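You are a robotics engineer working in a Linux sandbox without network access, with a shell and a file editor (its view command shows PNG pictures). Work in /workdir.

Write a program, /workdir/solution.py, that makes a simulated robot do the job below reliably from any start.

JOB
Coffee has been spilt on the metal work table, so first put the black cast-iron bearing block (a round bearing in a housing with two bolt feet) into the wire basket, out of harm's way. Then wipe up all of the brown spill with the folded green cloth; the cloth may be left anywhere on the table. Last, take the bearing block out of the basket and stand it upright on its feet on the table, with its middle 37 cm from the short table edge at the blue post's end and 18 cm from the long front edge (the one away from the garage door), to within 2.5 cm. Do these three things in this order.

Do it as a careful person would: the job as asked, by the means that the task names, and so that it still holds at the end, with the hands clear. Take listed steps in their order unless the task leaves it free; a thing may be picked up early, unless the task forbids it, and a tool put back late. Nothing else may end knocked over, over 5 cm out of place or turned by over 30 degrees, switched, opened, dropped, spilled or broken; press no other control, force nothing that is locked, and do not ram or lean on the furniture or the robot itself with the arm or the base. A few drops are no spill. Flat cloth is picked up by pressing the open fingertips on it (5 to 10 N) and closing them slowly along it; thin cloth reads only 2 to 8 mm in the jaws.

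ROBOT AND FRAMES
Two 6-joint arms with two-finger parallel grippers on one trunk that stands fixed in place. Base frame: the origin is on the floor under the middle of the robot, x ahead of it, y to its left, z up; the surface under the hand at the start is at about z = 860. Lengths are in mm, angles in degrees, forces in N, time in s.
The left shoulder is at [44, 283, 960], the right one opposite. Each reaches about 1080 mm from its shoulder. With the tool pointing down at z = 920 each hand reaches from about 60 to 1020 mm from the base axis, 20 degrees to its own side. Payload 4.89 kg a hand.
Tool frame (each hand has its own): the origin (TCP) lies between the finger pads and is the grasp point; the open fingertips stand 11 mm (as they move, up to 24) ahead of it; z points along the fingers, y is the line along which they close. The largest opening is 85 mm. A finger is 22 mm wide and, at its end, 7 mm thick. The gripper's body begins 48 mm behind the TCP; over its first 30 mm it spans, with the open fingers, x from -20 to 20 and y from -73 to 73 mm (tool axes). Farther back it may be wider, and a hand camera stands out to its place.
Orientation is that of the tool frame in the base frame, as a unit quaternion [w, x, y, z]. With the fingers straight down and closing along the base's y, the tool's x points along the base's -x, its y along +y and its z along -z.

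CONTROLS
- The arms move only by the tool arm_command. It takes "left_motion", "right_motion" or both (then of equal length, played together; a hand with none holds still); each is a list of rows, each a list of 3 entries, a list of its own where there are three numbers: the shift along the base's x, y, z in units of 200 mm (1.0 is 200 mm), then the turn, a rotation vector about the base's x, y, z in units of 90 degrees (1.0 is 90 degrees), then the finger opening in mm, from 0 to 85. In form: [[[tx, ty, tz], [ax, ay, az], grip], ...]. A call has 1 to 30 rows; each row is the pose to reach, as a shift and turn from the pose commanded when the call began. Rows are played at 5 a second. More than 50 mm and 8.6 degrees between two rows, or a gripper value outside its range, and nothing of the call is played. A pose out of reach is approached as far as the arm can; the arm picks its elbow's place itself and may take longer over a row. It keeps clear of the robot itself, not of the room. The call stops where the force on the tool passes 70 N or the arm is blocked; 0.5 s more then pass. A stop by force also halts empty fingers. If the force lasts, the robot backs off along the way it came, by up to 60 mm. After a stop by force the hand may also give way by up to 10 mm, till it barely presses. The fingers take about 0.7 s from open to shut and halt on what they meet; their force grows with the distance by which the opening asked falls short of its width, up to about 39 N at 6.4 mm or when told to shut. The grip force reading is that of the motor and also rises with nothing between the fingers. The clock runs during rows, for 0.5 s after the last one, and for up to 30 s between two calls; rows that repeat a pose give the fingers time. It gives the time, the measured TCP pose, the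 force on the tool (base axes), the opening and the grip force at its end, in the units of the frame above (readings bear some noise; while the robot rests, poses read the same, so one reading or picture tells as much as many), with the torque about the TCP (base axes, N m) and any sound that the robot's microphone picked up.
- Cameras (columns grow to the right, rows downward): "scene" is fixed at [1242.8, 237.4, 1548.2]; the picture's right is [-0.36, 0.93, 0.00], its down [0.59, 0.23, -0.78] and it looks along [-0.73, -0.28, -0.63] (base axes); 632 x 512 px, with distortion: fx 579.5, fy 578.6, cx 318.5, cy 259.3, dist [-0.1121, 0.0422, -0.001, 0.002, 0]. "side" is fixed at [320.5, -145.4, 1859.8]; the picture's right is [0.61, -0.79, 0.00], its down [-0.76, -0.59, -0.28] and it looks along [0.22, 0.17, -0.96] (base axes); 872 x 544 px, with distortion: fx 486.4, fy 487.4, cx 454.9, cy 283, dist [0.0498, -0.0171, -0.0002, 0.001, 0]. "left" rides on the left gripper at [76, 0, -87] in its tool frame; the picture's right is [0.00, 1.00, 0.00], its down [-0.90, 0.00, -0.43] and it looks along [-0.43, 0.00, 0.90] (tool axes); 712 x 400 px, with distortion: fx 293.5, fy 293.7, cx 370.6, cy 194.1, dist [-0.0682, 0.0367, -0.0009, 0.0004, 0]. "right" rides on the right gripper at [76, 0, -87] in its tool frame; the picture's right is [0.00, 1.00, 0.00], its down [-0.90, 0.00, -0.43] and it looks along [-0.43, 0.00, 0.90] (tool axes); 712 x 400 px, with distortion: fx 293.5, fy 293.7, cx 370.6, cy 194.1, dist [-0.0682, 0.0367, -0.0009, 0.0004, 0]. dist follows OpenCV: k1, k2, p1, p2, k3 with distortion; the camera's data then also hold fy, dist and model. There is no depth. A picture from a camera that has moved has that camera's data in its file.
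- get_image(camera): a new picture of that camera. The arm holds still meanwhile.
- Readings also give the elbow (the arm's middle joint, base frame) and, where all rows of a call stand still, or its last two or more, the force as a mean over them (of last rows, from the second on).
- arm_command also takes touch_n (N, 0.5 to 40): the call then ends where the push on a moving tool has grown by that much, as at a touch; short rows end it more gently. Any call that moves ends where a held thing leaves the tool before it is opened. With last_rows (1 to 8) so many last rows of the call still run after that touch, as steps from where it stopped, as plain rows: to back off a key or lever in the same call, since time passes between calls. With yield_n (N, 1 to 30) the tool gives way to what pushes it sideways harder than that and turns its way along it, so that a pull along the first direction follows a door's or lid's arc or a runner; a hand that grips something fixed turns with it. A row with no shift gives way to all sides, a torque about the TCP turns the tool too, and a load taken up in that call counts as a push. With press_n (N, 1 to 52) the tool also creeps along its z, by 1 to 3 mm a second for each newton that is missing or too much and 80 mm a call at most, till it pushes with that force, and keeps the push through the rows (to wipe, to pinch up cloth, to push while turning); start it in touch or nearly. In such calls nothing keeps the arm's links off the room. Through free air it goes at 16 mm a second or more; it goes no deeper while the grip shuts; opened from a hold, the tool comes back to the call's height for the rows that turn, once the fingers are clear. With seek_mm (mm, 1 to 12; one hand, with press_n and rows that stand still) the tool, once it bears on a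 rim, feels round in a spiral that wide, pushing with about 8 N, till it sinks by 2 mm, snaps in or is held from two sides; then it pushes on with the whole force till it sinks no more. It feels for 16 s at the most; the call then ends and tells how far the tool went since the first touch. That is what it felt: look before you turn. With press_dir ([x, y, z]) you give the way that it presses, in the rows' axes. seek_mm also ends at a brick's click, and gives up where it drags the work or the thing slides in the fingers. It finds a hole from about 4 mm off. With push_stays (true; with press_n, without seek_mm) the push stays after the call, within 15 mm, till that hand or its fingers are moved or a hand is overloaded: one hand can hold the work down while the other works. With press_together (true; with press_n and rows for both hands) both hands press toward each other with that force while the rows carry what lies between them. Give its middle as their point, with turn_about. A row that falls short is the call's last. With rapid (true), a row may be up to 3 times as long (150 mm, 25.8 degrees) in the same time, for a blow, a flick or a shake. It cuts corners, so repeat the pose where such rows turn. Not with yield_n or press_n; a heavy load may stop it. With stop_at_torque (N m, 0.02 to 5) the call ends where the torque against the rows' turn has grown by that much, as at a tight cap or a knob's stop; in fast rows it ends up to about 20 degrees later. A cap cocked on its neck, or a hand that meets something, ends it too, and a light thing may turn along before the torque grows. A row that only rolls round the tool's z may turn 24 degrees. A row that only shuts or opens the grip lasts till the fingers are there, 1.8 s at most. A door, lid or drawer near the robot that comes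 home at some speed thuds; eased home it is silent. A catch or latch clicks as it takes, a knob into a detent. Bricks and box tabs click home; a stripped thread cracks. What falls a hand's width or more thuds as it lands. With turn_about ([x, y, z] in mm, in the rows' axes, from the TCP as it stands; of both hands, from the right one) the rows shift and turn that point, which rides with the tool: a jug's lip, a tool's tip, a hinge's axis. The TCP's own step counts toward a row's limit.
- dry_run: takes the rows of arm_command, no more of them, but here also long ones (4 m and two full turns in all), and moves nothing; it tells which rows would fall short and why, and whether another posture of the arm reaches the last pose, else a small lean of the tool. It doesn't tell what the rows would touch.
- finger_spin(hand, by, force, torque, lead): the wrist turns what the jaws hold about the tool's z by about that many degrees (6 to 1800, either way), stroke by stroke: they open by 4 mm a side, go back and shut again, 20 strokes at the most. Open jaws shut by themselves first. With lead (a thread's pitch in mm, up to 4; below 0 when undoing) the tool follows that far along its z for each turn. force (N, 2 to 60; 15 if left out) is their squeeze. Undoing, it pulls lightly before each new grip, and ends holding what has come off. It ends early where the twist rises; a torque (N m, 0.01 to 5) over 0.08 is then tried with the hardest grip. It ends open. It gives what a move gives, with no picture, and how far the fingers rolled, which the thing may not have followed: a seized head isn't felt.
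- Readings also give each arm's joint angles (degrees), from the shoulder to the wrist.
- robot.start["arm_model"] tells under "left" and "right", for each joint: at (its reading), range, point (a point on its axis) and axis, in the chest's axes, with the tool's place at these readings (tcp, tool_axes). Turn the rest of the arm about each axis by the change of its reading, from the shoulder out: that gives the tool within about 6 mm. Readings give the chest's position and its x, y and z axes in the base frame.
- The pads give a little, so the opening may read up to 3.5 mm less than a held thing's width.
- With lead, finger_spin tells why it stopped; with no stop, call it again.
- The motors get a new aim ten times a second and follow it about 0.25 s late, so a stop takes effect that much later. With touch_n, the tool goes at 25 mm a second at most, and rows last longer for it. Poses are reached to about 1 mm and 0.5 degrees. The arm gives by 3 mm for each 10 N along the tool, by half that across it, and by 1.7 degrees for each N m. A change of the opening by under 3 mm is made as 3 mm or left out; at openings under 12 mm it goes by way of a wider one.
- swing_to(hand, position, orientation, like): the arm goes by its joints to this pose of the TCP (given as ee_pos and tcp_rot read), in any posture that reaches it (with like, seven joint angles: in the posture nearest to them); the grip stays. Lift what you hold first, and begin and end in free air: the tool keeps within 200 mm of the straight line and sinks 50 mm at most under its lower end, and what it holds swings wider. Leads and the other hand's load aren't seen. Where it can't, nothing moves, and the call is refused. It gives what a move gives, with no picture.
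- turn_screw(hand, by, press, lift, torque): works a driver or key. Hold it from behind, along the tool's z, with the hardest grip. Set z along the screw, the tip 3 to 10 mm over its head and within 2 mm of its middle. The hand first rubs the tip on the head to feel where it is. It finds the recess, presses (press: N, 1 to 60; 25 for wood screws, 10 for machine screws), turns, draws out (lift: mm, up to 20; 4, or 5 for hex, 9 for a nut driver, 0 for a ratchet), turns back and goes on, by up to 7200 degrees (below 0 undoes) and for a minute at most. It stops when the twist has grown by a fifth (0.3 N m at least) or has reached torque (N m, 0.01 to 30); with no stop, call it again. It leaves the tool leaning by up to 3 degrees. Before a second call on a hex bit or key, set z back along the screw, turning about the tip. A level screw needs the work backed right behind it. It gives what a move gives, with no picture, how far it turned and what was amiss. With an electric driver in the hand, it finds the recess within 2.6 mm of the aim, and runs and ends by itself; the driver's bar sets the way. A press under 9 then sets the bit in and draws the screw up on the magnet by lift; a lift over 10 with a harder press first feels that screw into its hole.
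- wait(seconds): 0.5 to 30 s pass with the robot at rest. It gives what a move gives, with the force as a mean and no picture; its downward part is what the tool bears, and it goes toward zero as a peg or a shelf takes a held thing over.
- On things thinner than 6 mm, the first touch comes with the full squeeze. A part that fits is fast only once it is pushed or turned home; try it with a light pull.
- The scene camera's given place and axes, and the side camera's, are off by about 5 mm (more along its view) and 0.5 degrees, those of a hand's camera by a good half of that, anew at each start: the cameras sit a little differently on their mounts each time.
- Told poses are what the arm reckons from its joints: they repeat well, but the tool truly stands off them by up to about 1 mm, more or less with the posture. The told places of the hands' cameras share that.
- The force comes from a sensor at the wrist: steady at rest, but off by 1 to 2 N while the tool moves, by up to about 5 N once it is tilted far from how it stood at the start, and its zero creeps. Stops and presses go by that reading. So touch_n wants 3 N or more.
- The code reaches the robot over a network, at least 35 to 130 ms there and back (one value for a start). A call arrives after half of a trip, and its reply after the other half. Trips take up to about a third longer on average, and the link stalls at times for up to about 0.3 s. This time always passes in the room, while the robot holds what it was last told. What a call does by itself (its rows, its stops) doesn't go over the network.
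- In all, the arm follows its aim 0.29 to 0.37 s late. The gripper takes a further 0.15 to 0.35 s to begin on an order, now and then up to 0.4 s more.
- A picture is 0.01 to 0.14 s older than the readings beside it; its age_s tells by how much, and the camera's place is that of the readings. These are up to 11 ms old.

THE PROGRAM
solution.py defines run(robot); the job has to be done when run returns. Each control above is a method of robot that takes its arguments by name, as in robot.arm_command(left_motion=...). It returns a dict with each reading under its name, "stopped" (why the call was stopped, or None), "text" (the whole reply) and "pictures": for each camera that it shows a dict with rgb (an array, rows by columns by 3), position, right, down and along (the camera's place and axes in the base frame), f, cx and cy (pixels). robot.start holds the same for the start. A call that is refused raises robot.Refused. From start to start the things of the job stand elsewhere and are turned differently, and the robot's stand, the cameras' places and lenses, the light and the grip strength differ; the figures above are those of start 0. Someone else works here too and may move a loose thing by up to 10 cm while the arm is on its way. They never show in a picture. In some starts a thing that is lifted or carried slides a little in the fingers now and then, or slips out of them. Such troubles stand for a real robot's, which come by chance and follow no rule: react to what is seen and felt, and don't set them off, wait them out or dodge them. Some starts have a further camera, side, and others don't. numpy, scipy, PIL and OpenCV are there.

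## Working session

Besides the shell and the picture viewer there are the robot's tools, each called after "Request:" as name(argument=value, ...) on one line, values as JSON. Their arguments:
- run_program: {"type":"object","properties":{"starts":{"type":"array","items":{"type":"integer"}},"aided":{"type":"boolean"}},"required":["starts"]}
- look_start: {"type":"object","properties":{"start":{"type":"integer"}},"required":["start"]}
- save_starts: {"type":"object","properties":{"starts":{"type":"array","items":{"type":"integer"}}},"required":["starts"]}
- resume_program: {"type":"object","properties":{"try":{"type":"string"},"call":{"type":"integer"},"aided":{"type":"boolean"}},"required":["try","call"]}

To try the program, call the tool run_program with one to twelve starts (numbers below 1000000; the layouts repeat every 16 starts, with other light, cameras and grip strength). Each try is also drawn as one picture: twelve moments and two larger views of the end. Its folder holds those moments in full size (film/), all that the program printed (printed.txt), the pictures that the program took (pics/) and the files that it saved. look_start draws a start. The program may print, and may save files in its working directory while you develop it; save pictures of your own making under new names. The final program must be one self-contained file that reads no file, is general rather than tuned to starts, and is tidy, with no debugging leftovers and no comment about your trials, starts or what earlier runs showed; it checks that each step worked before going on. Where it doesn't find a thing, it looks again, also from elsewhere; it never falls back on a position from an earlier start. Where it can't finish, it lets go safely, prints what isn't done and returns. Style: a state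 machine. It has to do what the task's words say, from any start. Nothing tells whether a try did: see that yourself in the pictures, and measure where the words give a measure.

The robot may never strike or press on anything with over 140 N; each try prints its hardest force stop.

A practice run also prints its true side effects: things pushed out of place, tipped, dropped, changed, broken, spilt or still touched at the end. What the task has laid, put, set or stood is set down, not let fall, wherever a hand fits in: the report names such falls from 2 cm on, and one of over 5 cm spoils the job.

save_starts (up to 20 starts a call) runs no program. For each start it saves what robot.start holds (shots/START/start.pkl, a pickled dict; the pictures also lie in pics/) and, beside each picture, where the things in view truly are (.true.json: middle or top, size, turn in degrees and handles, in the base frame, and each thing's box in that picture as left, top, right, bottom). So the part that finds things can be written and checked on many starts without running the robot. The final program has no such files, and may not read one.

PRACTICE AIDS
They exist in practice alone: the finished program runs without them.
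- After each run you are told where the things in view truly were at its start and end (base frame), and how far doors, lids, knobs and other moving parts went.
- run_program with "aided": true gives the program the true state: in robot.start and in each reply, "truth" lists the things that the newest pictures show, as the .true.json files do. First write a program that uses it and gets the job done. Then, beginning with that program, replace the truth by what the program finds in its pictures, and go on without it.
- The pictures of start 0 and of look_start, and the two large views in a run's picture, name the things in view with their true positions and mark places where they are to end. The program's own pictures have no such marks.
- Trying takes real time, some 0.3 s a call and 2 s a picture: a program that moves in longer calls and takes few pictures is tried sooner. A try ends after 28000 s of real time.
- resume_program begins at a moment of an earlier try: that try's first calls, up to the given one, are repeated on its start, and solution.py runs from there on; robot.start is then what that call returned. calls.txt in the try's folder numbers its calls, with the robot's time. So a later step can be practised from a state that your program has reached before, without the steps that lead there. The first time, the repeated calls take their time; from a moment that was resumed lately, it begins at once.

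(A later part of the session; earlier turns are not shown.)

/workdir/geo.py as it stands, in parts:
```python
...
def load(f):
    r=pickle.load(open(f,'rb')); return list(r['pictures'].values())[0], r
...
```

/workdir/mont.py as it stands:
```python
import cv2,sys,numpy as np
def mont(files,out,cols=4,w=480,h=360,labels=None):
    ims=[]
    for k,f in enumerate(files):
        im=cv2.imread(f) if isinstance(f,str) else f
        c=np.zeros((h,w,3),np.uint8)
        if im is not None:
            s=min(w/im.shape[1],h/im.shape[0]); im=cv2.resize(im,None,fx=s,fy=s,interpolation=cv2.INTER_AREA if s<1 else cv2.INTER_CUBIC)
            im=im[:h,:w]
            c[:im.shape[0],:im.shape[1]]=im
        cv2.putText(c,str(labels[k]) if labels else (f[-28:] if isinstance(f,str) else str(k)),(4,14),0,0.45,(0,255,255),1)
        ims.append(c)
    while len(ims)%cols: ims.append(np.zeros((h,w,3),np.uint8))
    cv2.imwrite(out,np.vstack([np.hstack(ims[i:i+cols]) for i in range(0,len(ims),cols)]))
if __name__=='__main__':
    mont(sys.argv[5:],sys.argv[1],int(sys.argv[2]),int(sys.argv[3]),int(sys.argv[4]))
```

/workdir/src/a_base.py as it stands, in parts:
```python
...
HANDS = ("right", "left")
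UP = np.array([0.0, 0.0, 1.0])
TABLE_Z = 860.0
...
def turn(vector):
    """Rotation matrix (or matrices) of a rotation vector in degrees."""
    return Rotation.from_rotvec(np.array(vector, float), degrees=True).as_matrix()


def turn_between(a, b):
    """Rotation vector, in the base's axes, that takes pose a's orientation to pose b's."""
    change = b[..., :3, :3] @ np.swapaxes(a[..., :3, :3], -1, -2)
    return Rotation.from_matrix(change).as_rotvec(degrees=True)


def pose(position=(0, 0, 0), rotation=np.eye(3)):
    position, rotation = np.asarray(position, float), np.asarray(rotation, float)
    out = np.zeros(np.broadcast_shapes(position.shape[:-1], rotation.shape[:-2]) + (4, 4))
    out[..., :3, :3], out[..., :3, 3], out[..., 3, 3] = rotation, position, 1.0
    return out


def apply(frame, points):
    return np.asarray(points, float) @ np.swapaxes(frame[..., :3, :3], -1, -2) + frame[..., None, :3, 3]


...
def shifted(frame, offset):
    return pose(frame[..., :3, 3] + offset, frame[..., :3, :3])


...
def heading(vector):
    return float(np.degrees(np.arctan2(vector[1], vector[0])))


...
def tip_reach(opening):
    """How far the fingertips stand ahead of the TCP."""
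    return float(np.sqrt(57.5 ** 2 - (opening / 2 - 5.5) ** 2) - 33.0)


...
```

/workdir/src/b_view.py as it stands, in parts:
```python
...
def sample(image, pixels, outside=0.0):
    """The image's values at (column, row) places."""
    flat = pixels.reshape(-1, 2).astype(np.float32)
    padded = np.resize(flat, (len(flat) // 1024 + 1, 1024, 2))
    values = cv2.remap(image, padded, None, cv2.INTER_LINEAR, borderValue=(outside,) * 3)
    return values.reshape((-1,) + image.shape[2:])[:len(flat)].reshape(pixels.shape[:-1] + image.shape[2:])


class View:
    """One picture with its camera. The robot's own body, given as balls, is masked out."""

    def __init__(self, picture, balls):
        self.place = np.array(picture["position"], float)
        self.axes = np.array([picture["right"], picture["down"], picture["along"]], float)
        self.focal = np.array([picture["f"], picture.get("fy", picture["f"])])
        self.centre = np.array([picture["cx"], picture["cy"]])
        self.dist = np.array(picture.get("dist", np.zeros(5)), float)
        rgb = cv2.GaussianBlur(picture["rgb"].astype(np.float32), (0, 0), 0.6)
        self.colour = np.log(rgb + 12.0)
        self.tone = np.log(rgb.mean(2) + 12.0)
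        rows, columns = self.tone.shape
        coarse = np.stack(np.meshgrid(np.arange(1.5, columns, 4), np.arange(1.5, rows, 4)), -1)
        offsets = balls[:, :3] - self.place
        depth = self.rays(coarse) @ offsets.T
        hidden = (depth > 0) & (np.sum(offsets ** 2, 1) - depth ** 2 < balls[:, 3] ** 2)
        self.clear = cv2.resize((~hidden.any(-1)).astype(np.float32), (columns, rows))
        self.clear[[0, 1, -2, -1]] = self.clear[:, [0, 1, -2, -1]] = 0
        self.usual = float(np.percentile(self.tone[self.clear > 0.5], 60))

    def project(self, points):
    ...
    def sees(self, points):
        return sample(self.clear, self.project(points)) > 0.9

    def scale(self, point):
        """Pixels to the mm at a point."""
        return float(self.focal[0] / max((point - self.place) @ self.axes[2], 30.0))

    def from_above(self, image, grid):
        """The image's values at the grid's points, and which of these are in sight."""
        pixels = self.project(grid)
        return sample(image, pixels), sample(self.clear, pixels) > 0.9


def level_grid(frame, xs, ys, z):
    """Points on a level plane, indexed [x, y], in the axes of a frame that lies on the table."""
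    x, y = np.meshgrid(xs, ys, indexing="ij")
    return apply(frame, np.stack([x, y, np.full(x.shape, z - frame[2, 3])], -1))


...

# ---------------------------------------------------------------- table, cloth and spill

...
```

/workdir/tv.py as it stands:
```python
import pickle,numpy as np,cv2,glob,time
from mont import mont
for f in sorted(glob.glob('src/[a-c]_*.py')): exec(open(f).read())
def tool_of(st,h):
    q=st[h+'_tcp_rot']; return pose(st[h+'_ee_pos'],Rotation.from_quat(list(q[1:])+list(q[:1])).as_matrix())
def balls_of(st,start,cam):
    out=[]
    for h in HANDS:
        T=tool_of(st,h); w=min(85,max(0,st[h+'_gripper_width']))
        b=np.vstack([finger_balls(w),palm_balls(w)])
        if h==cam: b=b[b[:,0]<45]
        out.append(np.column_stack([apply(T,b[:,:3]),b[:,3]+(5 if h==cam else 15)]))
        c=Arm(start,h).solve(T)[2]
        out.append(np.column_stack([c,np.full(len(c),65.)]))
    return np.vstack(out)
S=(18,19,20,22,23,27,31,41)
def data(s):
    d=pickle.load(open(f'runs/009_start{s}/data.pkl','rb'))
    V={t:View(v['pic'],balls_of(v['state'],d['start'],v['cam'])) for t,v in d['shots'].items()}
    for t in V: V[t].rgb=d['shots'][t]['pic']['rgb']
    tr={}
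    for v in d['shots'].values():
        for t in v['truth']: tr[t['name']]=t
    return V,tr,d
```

View /workdir/v/a.png

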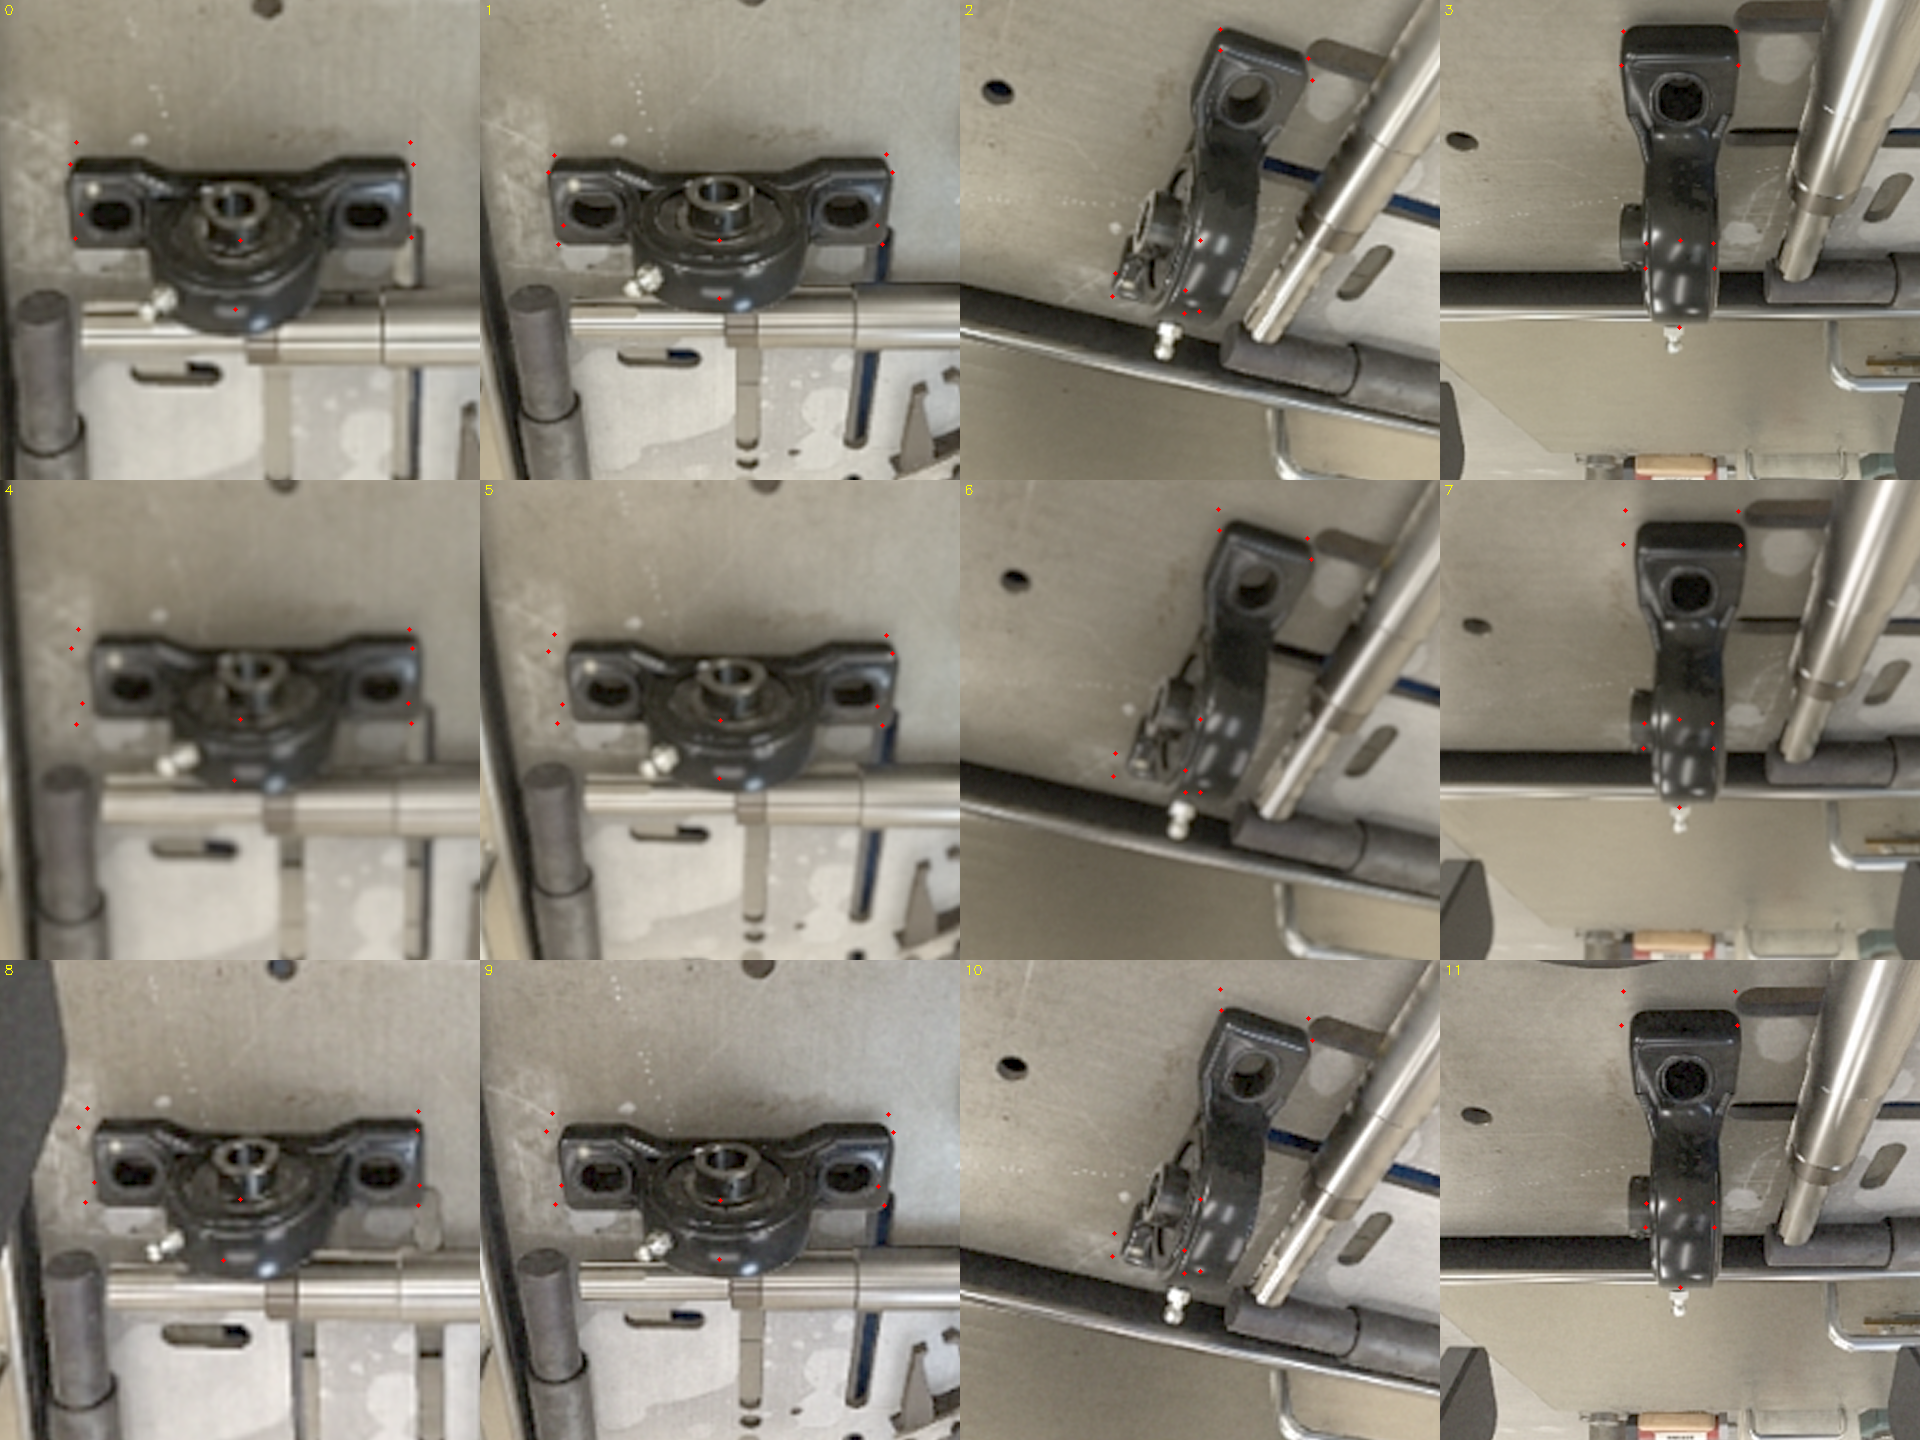

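```bash
cd /workdir && python3 - <<'E'
import pickle,json,glob
for s in (18,19,20,22,23,27,31,41):
    d=pickle.load(open(f'runs/009_start{s}/data.pkl','rb'))
    o={}
    for t in d['start']['truth']:
        if 'centre' in t: o[t['name'][:9]]=(t['centre'],t['size'])
    print(s,o)
for i in range(16):
    th={}
    for f in glob.glob(f'shots/{i}/pics/*.true.json'):
        for t in json.load(open(f))['things']:
            if 'centre' in t: th[t['name'][:9]]=(t['size'])
    print(i,th)
E
```

```text
18 {'black pil': ([923.0, 63.0, 893.0], [125.0, 32.0, 66.0]), 'folded cl': ([665.0, 301.0, 870.0], [161.0, 168.0, 20.0]), 'wire part': ([620.0, -210.0, 960.0], [174.0, 261.0, 200.0])}
19 {'black pil': ([923.0, 13.0, 893.0], [125.0, 32.0, 66.0]), 'folded cl': ([711.0, 227.0, 870.0], [161.0, 168.0, 20.0]), 'wire part': ([601.0, -245.0, 960.0], [174.0, 261.0, 200.0])}Traceback (most recent call last):
  File "<stdin>", line 6, in <module>
KeyError: 'size'
```

```bash
cd /workdir && python3 - <<'E'
import pickle,json,glob
for s in (20,22,23,27,31,41):
    d=pickle.load(open(f'runs/009_start{s}/data.pkl','rb'))
    print(s,[(t['centre'],t.get('size')) for t in d['start']['truth'] if t['name'].startswith('black')])
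S=set()
for i in range(16):
    for f in glob.glob(f'shots/{i}/pics/*.true.json'):
        for t in json.load(open(f))['things']:
            if 'centre' in t: S.add((t['name'][:12],str(t.get('size'))))
print(S)
E
```

```text
20 [([807.0, -18.0, 893.0], [125.0, 32.0, 66.0])]
22 [([923.0, 13.0, 893.0], [125.0, 32.0, 66.0])]
23 [([873.0, 63.0, 893.0], [125.0, 32.0, 66.0])]
27 [([873.0, 13.0, 893.0], [125.0, 32.0, 66.0])]
31 [([813.0, 77.0, 893.0], [125.0, 32.0, 66.0])]
41 [([873.0, 63.0, 893.0], [125.0, 32.0, 66.0])]
{('steel spur g', '[64.0, 64.0, 28.0]'), ('bearing inne', 'None'), ('scrubbing br', '[95.0, 36.0, 34.0]'), ('puller forci', 'None'), ('stainless ta', '[410.0, 556.0, 62.0]'), ('split coupli', '[102.0, 102.0, 64.0]'), ('set-screw sh', '[37.0, 37.0, 14.0]'), ('polished ste', '[344.0, 27.0, 27.0]'), ('short puller', 'None'), ('long puller ', 'None'), ('wire parts b', '[174.0, 261.0, 200.0]'), ('black pillow', '[125.0, 32.0, 66.0]'), ('dark v-belt ', '[87.0, 87.0, 24.0]'), ('folded clean', '[161.0, 168.0, 20.0]'), ('two-jaw gear', '[36.0, 74.0, 22.0]')}
```

```bash
cd /workdir && python3 - <<'E'
s=open('src/b_view.py').read()
i=s.index('# ---------------------------------------------------------------- table, cloth')
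s=s[:i].rstrip()+'\n'
s=s.replace("""        rows, columns = self.tone.shape
""","""        detail = np.abs(self.tone - cv2.GaussianBlur(self.tone, (0, 0), 1.6))
        self.calm = -np.log(cv2.GaussianBlur(detail, (0, 0), 1.2) + 0.012)
        rows, columns = self.tone.shape
""")
s+='''

# ---------------------------------------------------------------- fitting shapes to pictures

def box(xs, ys, zs):
    return np.array([(x, y, z) for x in xs for y in ys for z in zs], float)


def drum(radius, ys):
    """Corners of a cylinder about the y axis."""
    around = np.radians(np.arange(0, 360, 15))
    return np.array([(radius * np.cos(a), y, radius * np.sin(a)) for a in around for y in ys])


def outline(view, frame, parts, spacing):
    """Points on the outline of a body made of convex parts, and the outline's normals in the picture."""
    points, pixels, normals, hulls = [], [], [], []
    for part in parts:
        flat = view.project(apply(frame, part))
        order = cv2.convexHull(flat.astype(np.float32), returnPoints=False)[:, 0]
        ends, flat_ends = part[np.r_[order, order[0]]], flat[np.r_[order, order[0]]]
        sides = np.diff(flat_ends, axis=0)
        lengths = np.linalg.norm(sides, axis=1) + 1e-6
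        outward = sides[:, ::-1] * [1, -1] / lengths[:, None]
        run = np.r_[0, np.cumsum(lengths)]
        marks = np.arange(0, min(run[-1], 3000), spacing * view.scale(frame[:3, 3]))
        side = np.searchsorted(run, marks, "right") - 1
        share = ((marks - run[side]) / lengths[side])[:, None]
        points.append(ends[side] + share * (ends[side + 1] - ends[side]))
        pixels.append(flat_ends[side] + share * sides[side])
        normals.append(outward[side])
        hulls.append((outward, np.sum(outward * flat_ends[:-1], 1)))
    points, pixels, normals = np.vstack(points), np.vstack(pixels), np.vstack(normals)
    free = np.all([((pixels + normals) @ outward.T - levels).max(1) > 0 for outward, levels in hulls], 0)
    return points[free], normals[free]


def contrast(view, image, frames, marks, width, cap):
    """For each frame: how much lower the image is inside the outline than outside, from -1 to 1."""
    points, normals = marks
    pixels = view.project(apply(frames, points))
    step = normals * max(1.5, width * view.scale(frames[0, :3, 3]))
    seen = sample(view.clear, pixels + step) > 0.9
    rise = np.clip((sample(image, pixels + step) - sample(image, pixels - step)) / cap, -1, 1)
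    return np.sum(rise * seen, 1) / np.maximum(seen.sum(1), 0.6 * len(points) + 1)


def refine(frame, judge, spread, rounds=10):
    """Improves a pose by drawing ever closer variants of it. spread: base axes' shifts, then turns."""
    chance, spread = np.random.default_rng(0), np.array(spread, float)
    for _ in range(rounds):
        steps = chance.standard_normal((120, 6)) * spread
        steps = np.vstack([np.zeros(6), steps, -steps])
        scores = judge(varied(frame, steps), 0.6 * spread[:3].max())
        best = steps[np.argsort(-scores)[:16]]
        frame = varied(frame, best.mean(0))
        spread = 0.45 * spread + 0.55 * best.std(0)
    return frame, float(judge(frame[None], 2.0)[0])


def varied(frame, steps):
    return pose(frame[:3, 3] + steps[..., :3], turn(steps[..., 3:]) @ frame[:3, :3])
'''
open('src/b_view.py','w').write(s)
E
cat > src/c_find.py <<'E'
# ---------------------------------------------------------------- the table

def line_evidence(view, frame, offsets, stations):
    """For lines across a frame's x axis, on the table's level: how far each stands out along its length."""
    colour, seen = view.from_above(view.colour, level_grid(frame, offsets, stations, TABLE_Z))
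    stretches = (len(offsets), -1, 20)
    strength = np.linalg.norm(np.gradient(colour.reshape(*stretches, 3).mean(2), axis=0), axis=-1)
    beside = ndimage.convolve1d(strength, np.r_[1, 1, np.zeros(7), 1, 1] / 4, axis=0)
    seen = ndimage.minimum_filter1d(seen.reshape(stretches).all(2), 11, axis=0, mode="constant")
    standing = np.clip((strength - beside) / (strength + beside + 0.01), -0.7, 0.7) * seen
    mean = standing.sum(1) / np.maximum(seen.sum(1), 1)
    return np.maximum(0.7 * ndimage.maximum_filter1d(mean, 5) + 0.3 * mean, 0.02), seen.sum(1) >= 5


def find_edge(views, frames, offsets, stations):
    """The line on which the views agree best, as a frame on it, or None."""
    scores = np.zeros((len(frames), len(offsets)))
    for k, frame in enumerate(frames):
        evidence, seen = np.moveaxis([line_evidence(view, frame, offsets, stations) for view in views], 1, 0)
        count = seen.sum(0)
        scores[k] = (count >= 2) * np.prod(np.where(seen, evidence, 1), 0) ** (1 / np.maximum(count, 1))
    k, i = np.unravel_index(scores.argmax(), scores.shape)
    return frames[k] @ pose([offsets[i], 0, 0]) if scores[k, i] > 0.3 else None


def find_table(views):
    """The table's frame: at its front left corner, x into the table, y out past the short edge."""
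    frames = [pose(TABLE_Z * UP, turn(yaw * UP)) for yaw in np.arange(-6, 6.1, 0.5)]
    front = find_edge(views, frames, np.arange(240, 700, 2.0), np.arange(-520, 280, 2.0))
    if front is None:
        return None
    quarter = pose(rotation=turn(90 * UP))
    end = find_edge(views, [front @ quarter], np.arange(100, 700, 2.0), np.arange(-400, 0, 2.0))
    return None if end is None else end @ quarter.T


# ---------------------------------------------------------------- the bearing block
# Its frame: at the middle of the bore, x along the feet, y toward the jutting inner ring, z up.

BORE_HEIGHT = 32.0
BLOCK_PARTS = [np.vstack([box([side * 38, side * 60], [-16, 16], [-32, -19]),
                          box([side * 27], [-11, 11], [-32, -19]),
                          box([side * 62.5], [-13, 13], [-32, -19])]) for side in (-1, 1)]
BLOCK_PARTS += [np.vstack([drum(30, [-10.5, 10.5]), box([-35, 35], [-10.5, 10.5], [-32, -18])]), drum(12, [0, 20.5])]
BLOCK_CORNERS = np.vstack(BLOCK_PARTS)
BLOCK_INSIDE = np.vstack([box([-52, -38, -24, -8, 8, 24, 38, 52], [0], [-24]), box([-20, 20], [0], [-8, 8]),
                          box([-10, 0, 10], [0], [20])])
RESTING_ROLLS = (0, 97, -81)


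def resting(place, rotation, level):
    """The block, turned like that, with its lowest point on a level."""
    return pose([place[0], place[1], level - (BLOCK_CORNERS @ rotation[2]).min()], rotation)


def block_judge(views, level):
    """Scores poses by the block's dark outline and its darkness; it can't lie deeper than the level."""
    def judge(frames, width):
        total = 0.0
        for view in views:
            marks = outline(view, frames[0], BLOCK_PARTS, 4.0)
            inside = sample(view.tone, view.project(apply(frames, BLOCK_INSIDE)), view.usual)
            total += 0.75 * contrast(view, view.tone, frames, marks, max(width, 2.0), 1.0)
            total += 0.25 * np.clip((view.usual - inside - 0.3) / 0.6, -1, 1).mean(1)
        gap = apply(frames, BLOCK_CORNERS)[..., 2].min(1) - level
        return total / len(views) - 0.01 * np.abs(gap)
    return judge


def dark_spots(views, table, level, xs, ys, most):
    """Places that are dark over some width in the views that see them."""
    grid = level_grid(table, xs, ys, level + 20)
    tones, seen = np.moveaxis([view.from_above(view.usual - view.tone, grid) for view in views], 1, 0)
    dark = np.sum(np.clip(tones, 0, 1) * seen, 0) / np.maximum(seen.sum(0), 1)
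    dark = ndimage.gaussian_filter(dark, 14 / (xs[1] - xs[0]))
    peaks = (dark == ndimage.maximum_filter(dark, 9)) & (dark > 0.4)
    return grid[peaks][np.argsort(-dark[peaks])[:most]]


def search_block(views, spot, level):
    """The best pose of the block about a spot, whichever way it stands or lies, and its score."""
    judge = block_judge(views, level)
    shifts = box(np.arange(-24, 25, 6), np.arange(-24, 25, 6), [0])
    shifts = shifts[np.argsort(np.linalg.norm(shifts, axis=1), kind="stable")]
    found = []
    for roll in RESTING_ROLLS:
        for yaw in range(0, 360, 15):
            frames = shifted(resting(spot, turn(yaw * UP) @ turn([roll, 0, 0]), level), shifts)
            scores = judge(frames, 5.0)
            found.append((frames[scores.argmax()], scores.max()))
    found.sort(key=lambda item: -item[1])
    return found


def settle_block(views, frame, level):
    """Refines a pose of the block, trying the ring on both of its sides."""
    judge = block_judge(views, level)
    fits = [refine(frame @ pose(rotation=turn(flip * UP)), judge, (4, 4, 2, 4, 4, 5)) for flip in (0, 180)]
    return max(fits, key=lambda fit: fit[1])
E
cat > t2.py <<'E'
from tv import *
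for s in S:
    V,tr,d=data(s); st=tr['table front strip']['top']; ex,ey=st[0]-135,st[1]+790
    t0=time.time()
    vs=[V[k] for k in ('R1','L1','R2','L2')]
    T=find_table(vs); print(s,'table',np.round(T[:2,3]-[ex,ey]),round(heading(T[:3,0]),1),round(time.time()-t0,1))
    B=np.array(tr['black pillow block bearing']['centre'])-[0,0,1]
    t0=time.time()
    out=[]
    for sp in dark_spots(vs,T,860,np.arange(0,560,4.),np.arange(-900,0,4.),8):
        use=[v for v in vs if v.sees(sp)]
        f=search_block(use,sp,860)
        out.append('%s%.2f(%d)'%('*' if np.linalg.norm((sp-B)[:2])<40 else '',f[0][1],len(use)))
        if np.linalg.norm((sp-B)[:2])<40: F=f[0][0]
    print('   ',*out,round(time.time()-t0,1))
    for ks in (['L2'],['B1'],['B2'],['B3'],['B1','B2','B3']):
        t0=time.time()
        G,sc=settle_block([V[k] for k in ks],F,860)
        print('    ',ks,np.round(G[:3,3]-B,1),np.round(turn_between(pose(rotation=turn(90*UP)),G)),round(sc,2),round(time.time()-t0,1))
E
python3 t2.py
```

```text
18 table [ 0. -6.] 0.0 0.8
    *0.84(1) 0.43(4) 0.48(2) 0.36(3) 0.56(1) 0.48(3) 0.42(2) 0.45(4) 1.8
     ['L2'] [ 4.3 -1.6  0.9] [ -1.   1. 179.] 0.8 0.1
     ['B1'] [-0.7 -1.1  1.9] [2. 0. 1.] 0.81 0.1
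     ['B2'] [-1.2  1.8  1.1] [1. 0. 0.] 0.68 0.0
     ['B3'] [1.9 4.8 1.6] [-0.  4.  1.] 0.72 0.0
     ['B1', 'B2', 'B3'] [-0.7  1.5  0.7] [-1. -0.  0.] 0.66 0.1
19 table [ 7. -6.] -0.5 0.8
    *0.79(2) 0.37(4) 0.50(2) 0.45(2) 0.47(3) 0.46(1) 0.41(4) 0.32(2) 1.7
     ['L2'] [-0.3 -1.1  0.6] [ 0. -2.  0.] 0.81 0.0
     ['B1'] [ 2.  -0.   0.5] [   2.    1. -180.] 0.8 0.0
     ['B2'] [ 1.4 -2.4 -0.3] [ 0. -0.  0.] 0.66 0.1
     ['B3'] [ 2.6 -3.4  0.8] [-0.  4.  1.] 0.71 0.0
     ['B1', 'B2', 'B3'] [ 0.5 -1.1  2.4] [ 2. -2.  1.] 0.67 0.1
20 table [ 1. -5.] -0.5 0.8
    *0.61(3) 0.43(2) 0.39(4) 0.37(4) 0.34(2) 0.32(1) 0.19(3) 0.28(1) 1.6
     ['L2'] [ 1.7 -4.6  2.2] [   5.    2. -178.] 0.7 0.0
     ['B1'] [-1.1 -2.5  1.3] [ -7.  -0. 180.] 0.76 0.0
     ['B2'] [-1.8 -2.8  0.4] [0. 0. 0.] 0.73 0.0
     ['B3'] [-3.1 -5.8  0.3] [ 0. -3. -0.] 0.66 0.0
     ['B1', 'B2', 'B3'] [-2.6 -2.5  2.2] [ 1. -4.  1.] 0.65 0.1
22 table [-2. -8.] 0.0 0.8
    *0.71(2) 0.38(4) 0.52(2) 0.40(3) 0.48(3) 0.50(4) 0.38(2) 0.31(2) 1.9
     ['L2'] [-4.4 -4.6  0.8] [ 0. -3. -0.] 0.75 0.1
     ['B1'] [ 1.5 -3.8 -0.2] [ -2.  -0. 180.] 0.75 0.1
     ['B2'] [-3.1 -3.7  0.3] [ 0. -1.  0.] 0.62 0.0
     ['B3'] [-2.5 -4.9  0.4] [0. 5. 0.] 0.71 0.1
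     ['B1', 'B2', 'B3'] [-3.1 -3.9  2. ] [ 1. -2.  2.] 0.57 0.1
23 table [ -2. -14.] 0.0 0.8
    *0.79(1) 0.48(3) 0.37(4) 0.47(4) 0.37(3) 0.37(3) 0.42(2) 0.28(4) 2.0
     ['L2'] [ 12.6  -1.1 -15.9] [  0. 102.   5.] 0.61 0.1
     ['B1'] [ 17.1  -5.4 -18. ] [ 0. 97.  0.] 0.6 0.1
     ['B2'] [11.2  1.  -9.8] [131.   5. 115.] 0.44 0.1
     ['B3'] [ 17.    5.1 -16.6] [ -2. 100.   3.] 0.44 0.1
     ['B1', 'B2', 'B3'] [ 17.1  -2.1 -17.8] [-0. 97.  1.] 0.43 0.1
27 table [ 2. -6.] 0.0 0.8
    *0.84(1) 0.44(4) 0.45(3) 0.39(3) 0.45(4) 0.37(2) 0.60(1) 0.38(2) 1.7
     ['L2'] [2.4 2.7 0.4] [  -1.    1. -180.] 0.78 0.0
     ['B1'] [2.6 1.8 0.3] [   2.    1. -179.] 0.8 0.1
     ['B2'] [ 3.4 -3.2 -0.3] [ 0. -0.  1.] 0.67 0.0
     ['B3'] [ 3.5 -4.8  1.1] [0. 5. 1.] 0.7 0.0
     ['B1', 'B2', 'B3'] [ 2.5 -1.9  2.5] [2. 1. 1.] 0.64 0.1Traceback (most recent call last):
  File "/workdir/t2.py", line 6, in <module>
    T=find_table(vs); print(s,'table',np.round(T[:2,3]-[ex,ey]),round(heading(T[:3,0]),1),round(time.time()-t0,1))
                                               ~^^^^^^
TypeError: 'NoneType' object is not subscriptable
```

```bash
cd /workdir && cat > t3.py <<'E'
from tv import *
import copy
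def pads(o,th=7,x=11,dz=0):
    t=tip_reach(o)+dz
    return [box([-x,x],[s*o/2,s*(o/2+th)],[t-34,t]) for s in (-1,1)]
def calib(vs,tools,P):
    def judge(frames,width):
        return sum(contrast(v,v.tone,T@frames,outline(v,T@frames[0],P,2.0),0.5*width,0.8) for v,T in zip(vs,tools))/len(vs)
    return refine(np.eye(4),judge,(4,4,4,0,0,0))
ims=[]
for s in S:
    V,tr,d=data(s)
    for v in V.values(): v.clear[:]=1
    o=[]
    for ks,h in ((['L1','L2'],'left'),(['B1','B2','B3'],'left'),(['R1','R2'],'right')):
        tools=[tool_of(d['shots'][k]['state'],h) for k in ks]
        F,sc=calib([V[k] for k in ks],tools,pads(85))
        o.append('%s %.2f'%(np.round(F[:3,3],1),sc))
        if ks[0]=='B1' and len(ims)<4:
            v=V['B2']; im=cv2.resize((255*(v.rgb[...,::-1]/255.)**0.6).astype(np.uint8),None,fx=3,fy=3,interpolation=cv2.INTER_CUBIC)
            pts,n=outline(v,tools[1]@F,pads(85),2.0)
            for q in v.project(apply(tools[1]@F,pts)): cv2.circle(im,(int(q[0]*3+1),int(q[1]*3+1)),1,(0,0,255),-1)
            ims.append(im[660:1100,400:1850])
    print(s,*o,sep=' | ')
mont(ims,'v/a.png',1,1450,440)
E
python3 t3.py
```

```text
18 | [-3.7 -0.8 -3. ] 0.40 | [-0.2 -2.7 -2.5] 0.32 | [-0.4 -0.5  1.4] 0.29
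19 | [-0.9  1.6 -0.2] 0.34 | [-1.4  1.3  0.4] 0.27 | [-8.6 -0.6  5.8] 0.39
20 | [-7.3 -1.8 -1.1] 0.42 | [ 2.3 -1.5 -6.5] 0.34 | [-7.7  0.4  2.4] 0.38
22 | [-3.  -4.4  3.2] 0.32 | [-0.4 -4.4  3.4] 0.33 | [-5.9  0.5 -0.6] 0.31
23 | [ 1.4 -4.4  2.8] 0.32 | [ 1.8 -4.6  2.5] 0.37 | [-4.5 -1.4 -1.6] 0.39
27 | [-2.8  2.1  2.2] 0.32 | [-2.4  2.1  2. ] 0.29 | [-10.2  -2.    4.5] 0.38
31 | [-7.1 -1.7  0.8] 0.36 | [ 1.9 -1.7 -4.4] 0.28 | [-3.3 -1.5  0.3] 0.30
41 | [-0.6  2.6  0.1] 0.33 | [-0.3  2.8  0.7] 0.28 | [-1.5  0.6  1.1] 0.29
```

View /workdir/v/a.png

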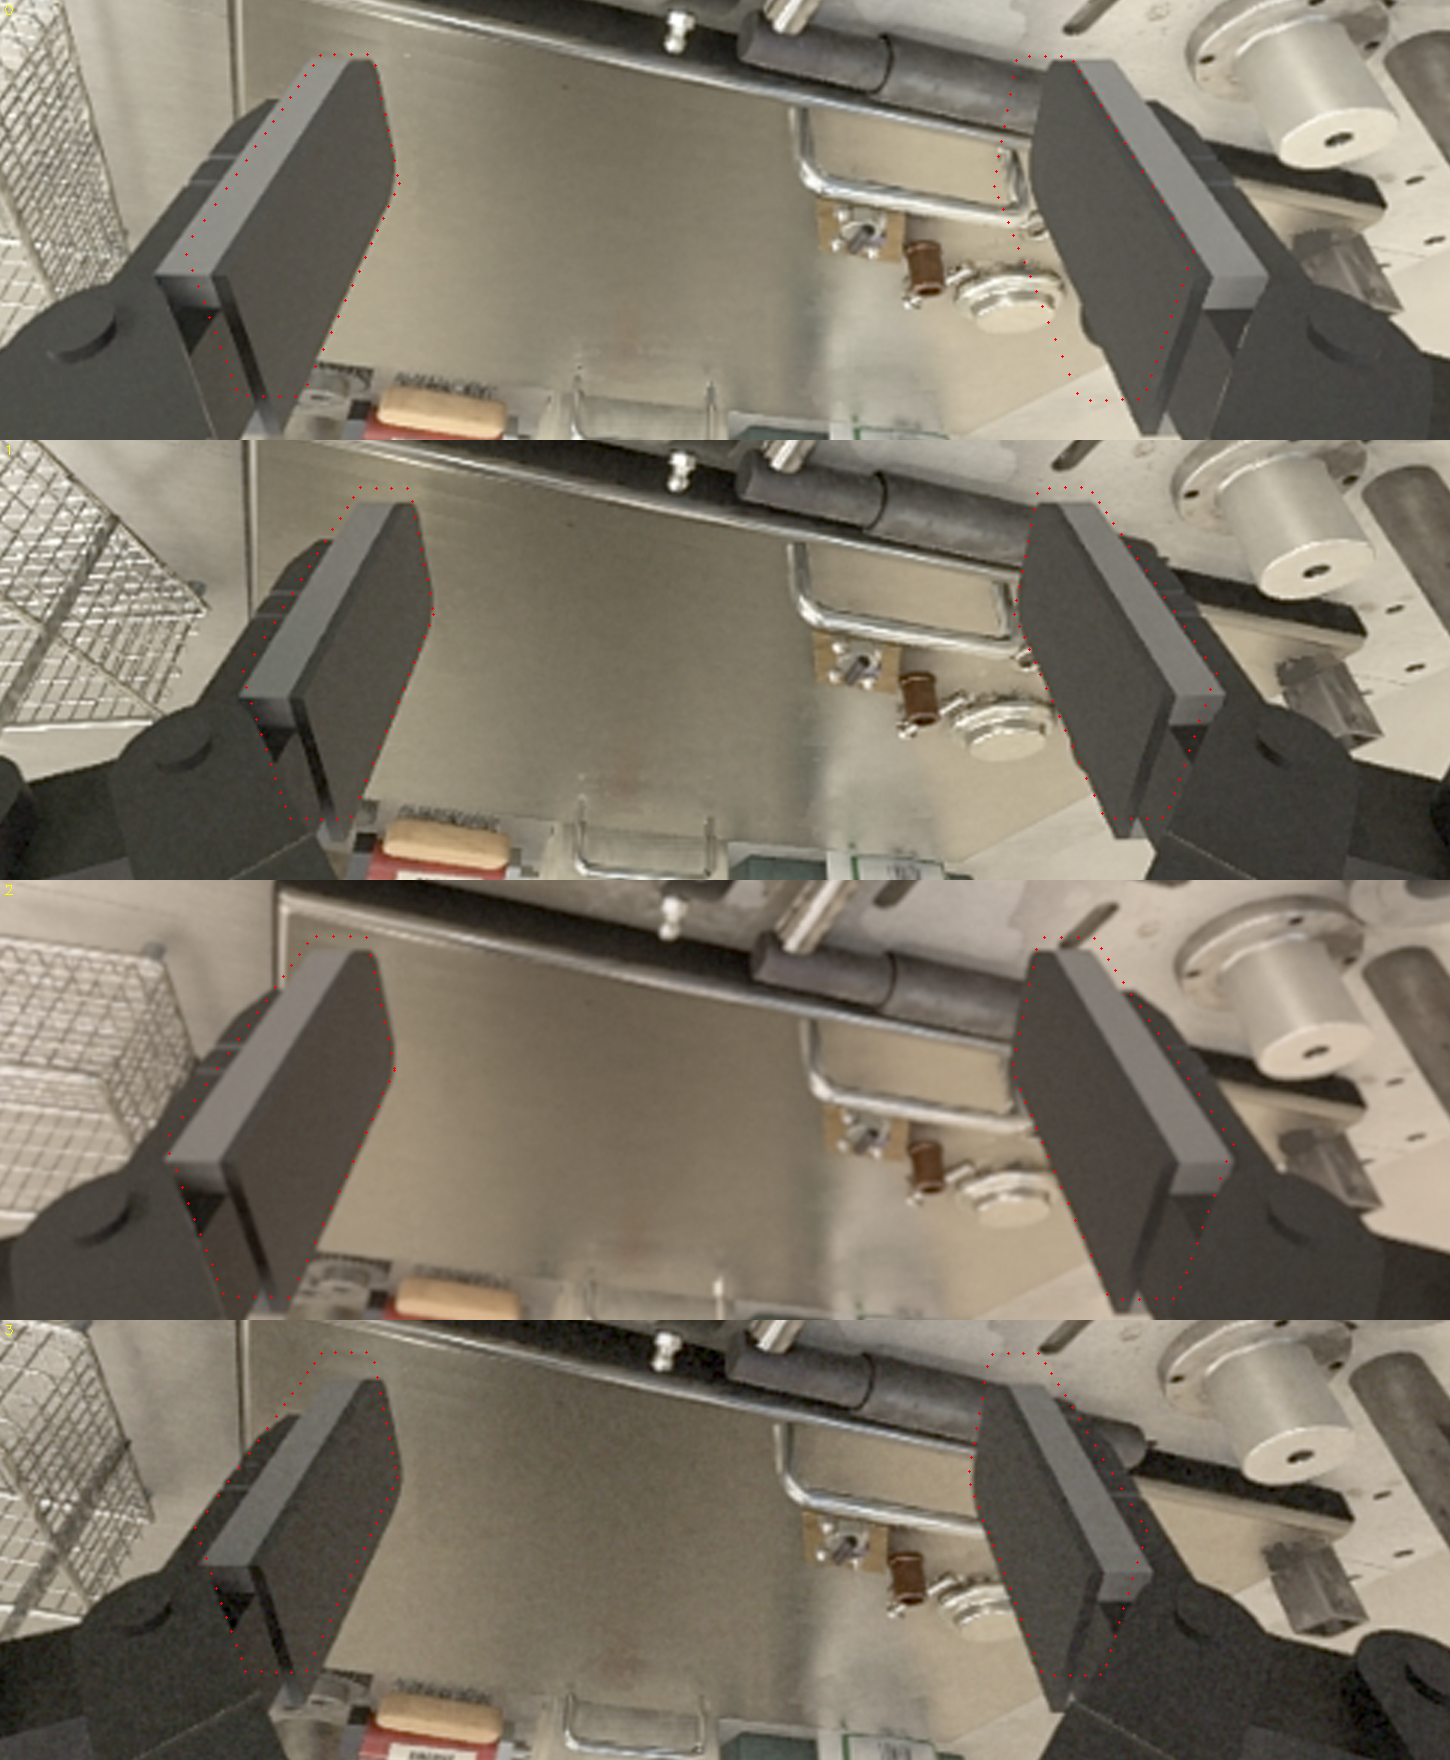

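```bash
cd /workdir && cat > t3.py <<'E'
from tv import *
def pads(o,tip=8):
    return [box([-11,11],[s*o/2],[tip-36,tip]) for s in (-1,1)]
def calib(vs,tools,P):
    def judge(frames,width):
        return sum(contrast(v,v.tone,T@frames,outline(v,T@frames[0],P,2.0),min(max(0.5*width,0.8),1.5),0.5) for v,T in zip(vs,tools))/len(vs)
    g=box(np.arange(-9,9.1,1.5),np.arange(-9,9.1,1.5),np.arange(-12,12.1,2)); g=g[np.argsort(np.linalg.norm(g,axis=1))]
    fr=pose(g); F=fr[judge(fr,3).argmax()]
    return refine(F,judge,(1,1,1.5,0,0,0),5)
if __name__=='__main__':
  ims=[];A=[]
  for s in S:
    V,tr,d=data(s)
    for v in V.values(): v.clear[:]=1
    o=[]
    for ks,h in ((['L1','L2'],'left'),(['B1','B2','B3'],'left'),(['R1','R2'],'right'),(['R1'],'right')):
        tools=[tool_of(d['shots'][k]['state'],h) for k in ks]
        F,sc=calib([V[k] for k in ks],tools,pads(85))
        o.append('%s %.2f'%(np.round(F[:3,3],1),sc)); A.append(F[:3,3])
        if ks[0]=='B1' and len(ims)<3:
            v=V['B2']; im=cv2.resize((255*(v.rgb[...,::-1]/255.)**0.6).astype(np.uint8),None,fx=3,fy=3,interpolation=cv2.INTER_CUBIC)
            pts,n=outline(v,tools[1]@F,pads(85),2.0)
            for q in v.project(apply(tools[1]@F,pts)): cv2.circle(im,(int(q[0]*3+1),int(q[1]*3+1)),1,(0,0,255),-1)
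            ims.append(im[660:1100,400:1850])
    print(s,*o,sep=' | ')
  print(np.mean(A,0),np.std(A,0))
  mont(ims,'v/a.png',1,1088,330)
E
time python3 t3.py
```

```text
18 | [ 5.  -0.8 -6.4] 0.78 | [ 5.9 -0.4 -6.3] 0.77 | [ 0.1 -0.5  2. ] 0.75 | [-0.2 -0.7  2. ] 0.81
19 | [-0.7  1.5  1. ] 0.75 | [-0.4  1.3  1.2] 0.71 | [ 0.8 -0.6  1.1] 0.80 | [ 0.8 -0.6  1.1] 0.83
20 | [ 2.2 -1.6 -4.7] 0.73 | [ 3.  -1.4 -4.6] 0.79 | [ 1.7  0.3 -1.8] 0.81 | [ 1.7  0.2 -1.8] 0.84
22 | [-2.6 -4.2  3.9] 0.74 | [-1.5 -4.1  3.7] 0.67 | [ 3.4  0.5 -1.1] 0.77 | [ 2.8  0.3 -1.3] 0.83
23 | [ 1.4 -4.2  3.6] 0.75 | [ 1.4 -4.2  3. ] 0.74 | [ 4.4 -1.2 -5.3] 0.76 | [ 4.5 -1.3 -5. ] 0.78
27 | [-2.5  2.1  2.9] 0.73 | [-1.7  2.2  2.5] 0.73 | [-0.5 -1.8  0.1] 0.76 | [-0.6 -2.   0.3] 0.82
31 | [ 2.3 -1.6 -3.3] 0.73 | [ 2.3 -1.5 -3. ] 0.70 | [-3.2 -1.4  1.3] 0.78 | [-3.3 -1.4  1.3] 0.76
41 | [-0.7  2.5  1.1] 0.80 | [0.4 2.6 1.9] 0.73 | [-1.2  0.6  1.9] 0.77 | [-1.4  0.3  1.9] 0.81
[ 0.73571501 -0.6616572  -0.22218693] [2.38339223 1.83902461 3.05942596]
real	0m3.362s
user	0m3.179s
sys	0m0.381s
```

View /workdir/v/a.png

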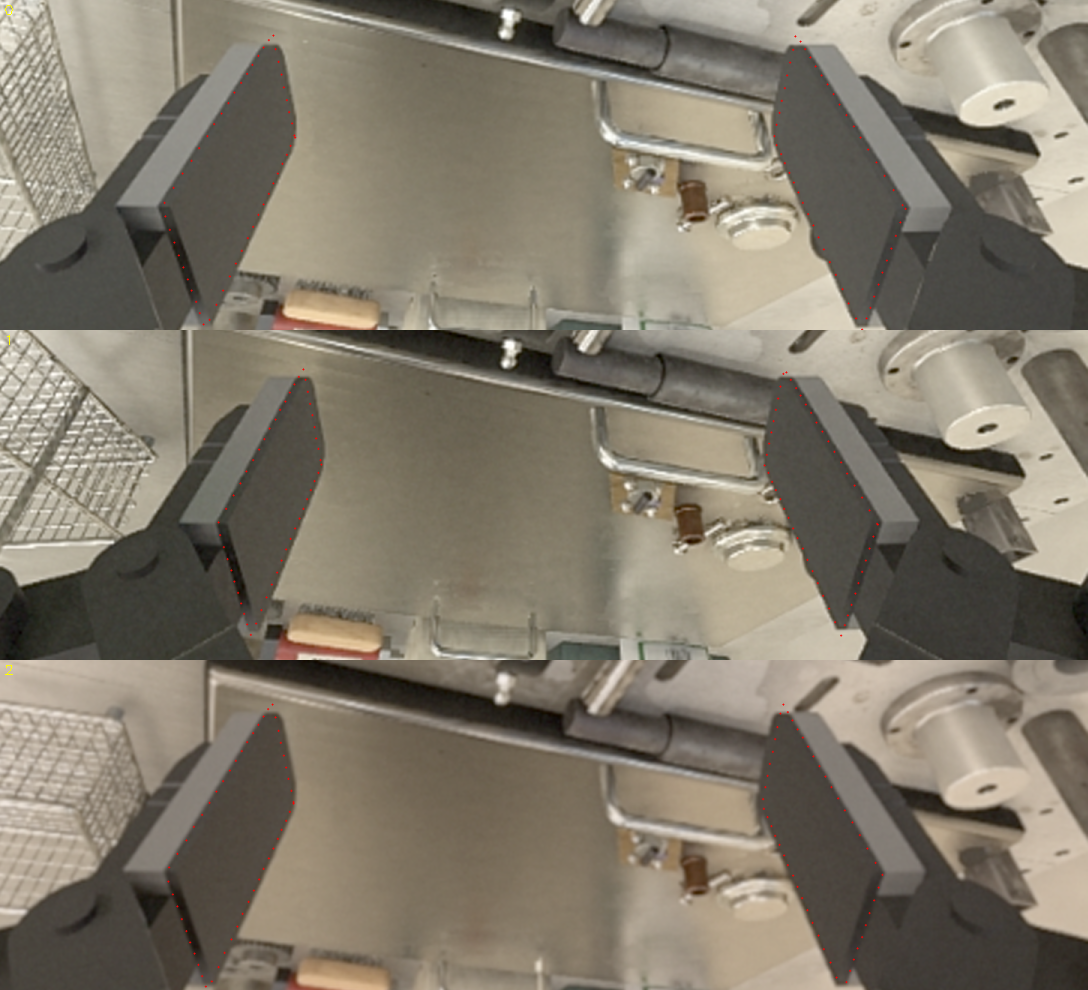

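```bash
cd /workdir && python3 - <<'E'
s=open('src/b_view.py').read()
s=s.replace('''    def __init__(self, picture, balls):
        self.place = np.array(picture["position"], float)
''','''    def __init__(self, picture, balls=np.zeros((0, 4)), correction=(0, 0, 0)):
        self.place = np.array(picture["position"], float) + correction
''')
s+='''

def mount_error(picture, tool, opening):
    """How far a hand's camera sits off its told place, in the tool's axes, from where it sees the finger pads."""
    view = View(picture)
    end = tip_reach(opening) - 3
    pads = [box([-11, 11], [side * opening / 2], [end - 36, end]) for side in (-1, 1)]

    def judge(frames, width):
        marks = outline(view, tool @ frames[0], pads, 2.0)
        return contrast(view, view.tone, tool @ frames, marks, np.clip(width / 2, 0.8, 1.5), 0.5)

    frames = pose(lattice(9, 1.5, np.arange(-12, 13, 2)))
    frame, score = refine(frames[judge(frames, 3.0).argmax()], judge, (1, 1, 1.5, 0, 0, 0), 5)
    return -frame[:3, 3] if score > 0.55 else None
'''
s=s.replace('''def drum(''','''def lattice(reach, step, zs=(0,)):
    """Shifts on a square grid, the shortest first."""
    steps = np.arange(-reach, reach + 0.1, step)
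    shifts = box(steps, steps, zs)
    return shifts[np.argsort(np.linalg.norm(shifts, axis=1), kind="stable")]


def drum(''')
open('src/b_view.py','w').write(s)
s=open('tv.py').read()
s=s.replace("""    V={t:View(v['pic'],balls_of(v['state'],d['start'],v['cam'])) for t,v in d['shots'].items()}
""","""    E={h:np.median([mount_error(v['pic'],tool_of(v['state'],h),85) for v in list(d['shots'].values())[:4] if v['cam']==h],0) for h in HANDS}
    V={t:View(v['pic'],balls_of(v['state'],d['start'],v['cam']),tool_of(v['state'],v['cam'])[:3,:3]@E[v['cam']] if v['cam'] in E else (0,0,0)) for t,v in d['shots'].items()}
""")
open('tv.py','w').write(s)
E
cat > t2.py <<'E'
from tv import *
A={}
for s in S:
    V,tr,d=data(s); st=tr['table front strip']['top']; ex,ey=st[0]-135,st[1]+790
    vs=[V[k] for k in ('R1','L1','R2','L2')]
    T=find_table(vs); print(s,'table',None if T is None else (np.round(T[:2,3]-[ex,ey]),round(heading(T[:3,0]),1)))
    B=np.array(tr['black pillow block bearing']['centre'])-[0,0,1]
    F=pose(B+[3,3,0],turn(93*UP))
    for ks in (['L2'],['B1'],['B2'],['B3'],['B1','B2','B3']):
        G,sc=refine(F,block_judge([V[k] for k in ks],860),(4,4,2,4,4,5))
        A.setdefault(str(ks),[]).append(np.r_[G[:3,3]-B,turn_between(pose(rotation=turn(90*UP)),G),sc])
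for k,a in A.items(): print(k,np.round(np.mean(a,0),2),np.round(np.std(a,0),2))
E
python3 t2.py
```

```text
18 table (array([ 2., -8.]), 0.0)
19 table (array([ 4., -8.]), 0.0)
20 table (array([ 3., -7.]), -0.5)
22 table (array([ 0., -6.]), 0.0)
23 table (array([ 2., -6.]), 0.0)
27 table (array([ 2., -6.]), 0.0)
31 table (array([ 8., -5.]), -0.5)
41 table (array([ 2., -4.]), 0.0)
['L2'] [ 0.58 -0.65  0.73  0.29 -1.11  0.02  0.74] [1.68 1.43 0.43 0.22 1.6  0.38 0.06]
['B1'] [ 1.58 -0.22  0.35  0.31 -0.3   0.22  0.77] [1.24 0.93 0.53 0.17 2.92 0.31 0.03]
['B2'] [ 0.27 -1.99  0.35  0.28 -0.48  0.38  0.67] [0.46 1.16 0.29 0.33 0.34 0.39 0.03]
['B3'] [ 1.61 -1.74  0.8   0.06  3.92  1.    0.7 ] [0.48 0.81 0.51 0.1  0.98 0.48 0.03]
['B1', 'B2', 'B3'] [-0.25 -1.09  1.63  1.31 -1.68  0.79  0.67] [0.73 0.77 0.61 0.45 1.28 0.48 0.02]
```

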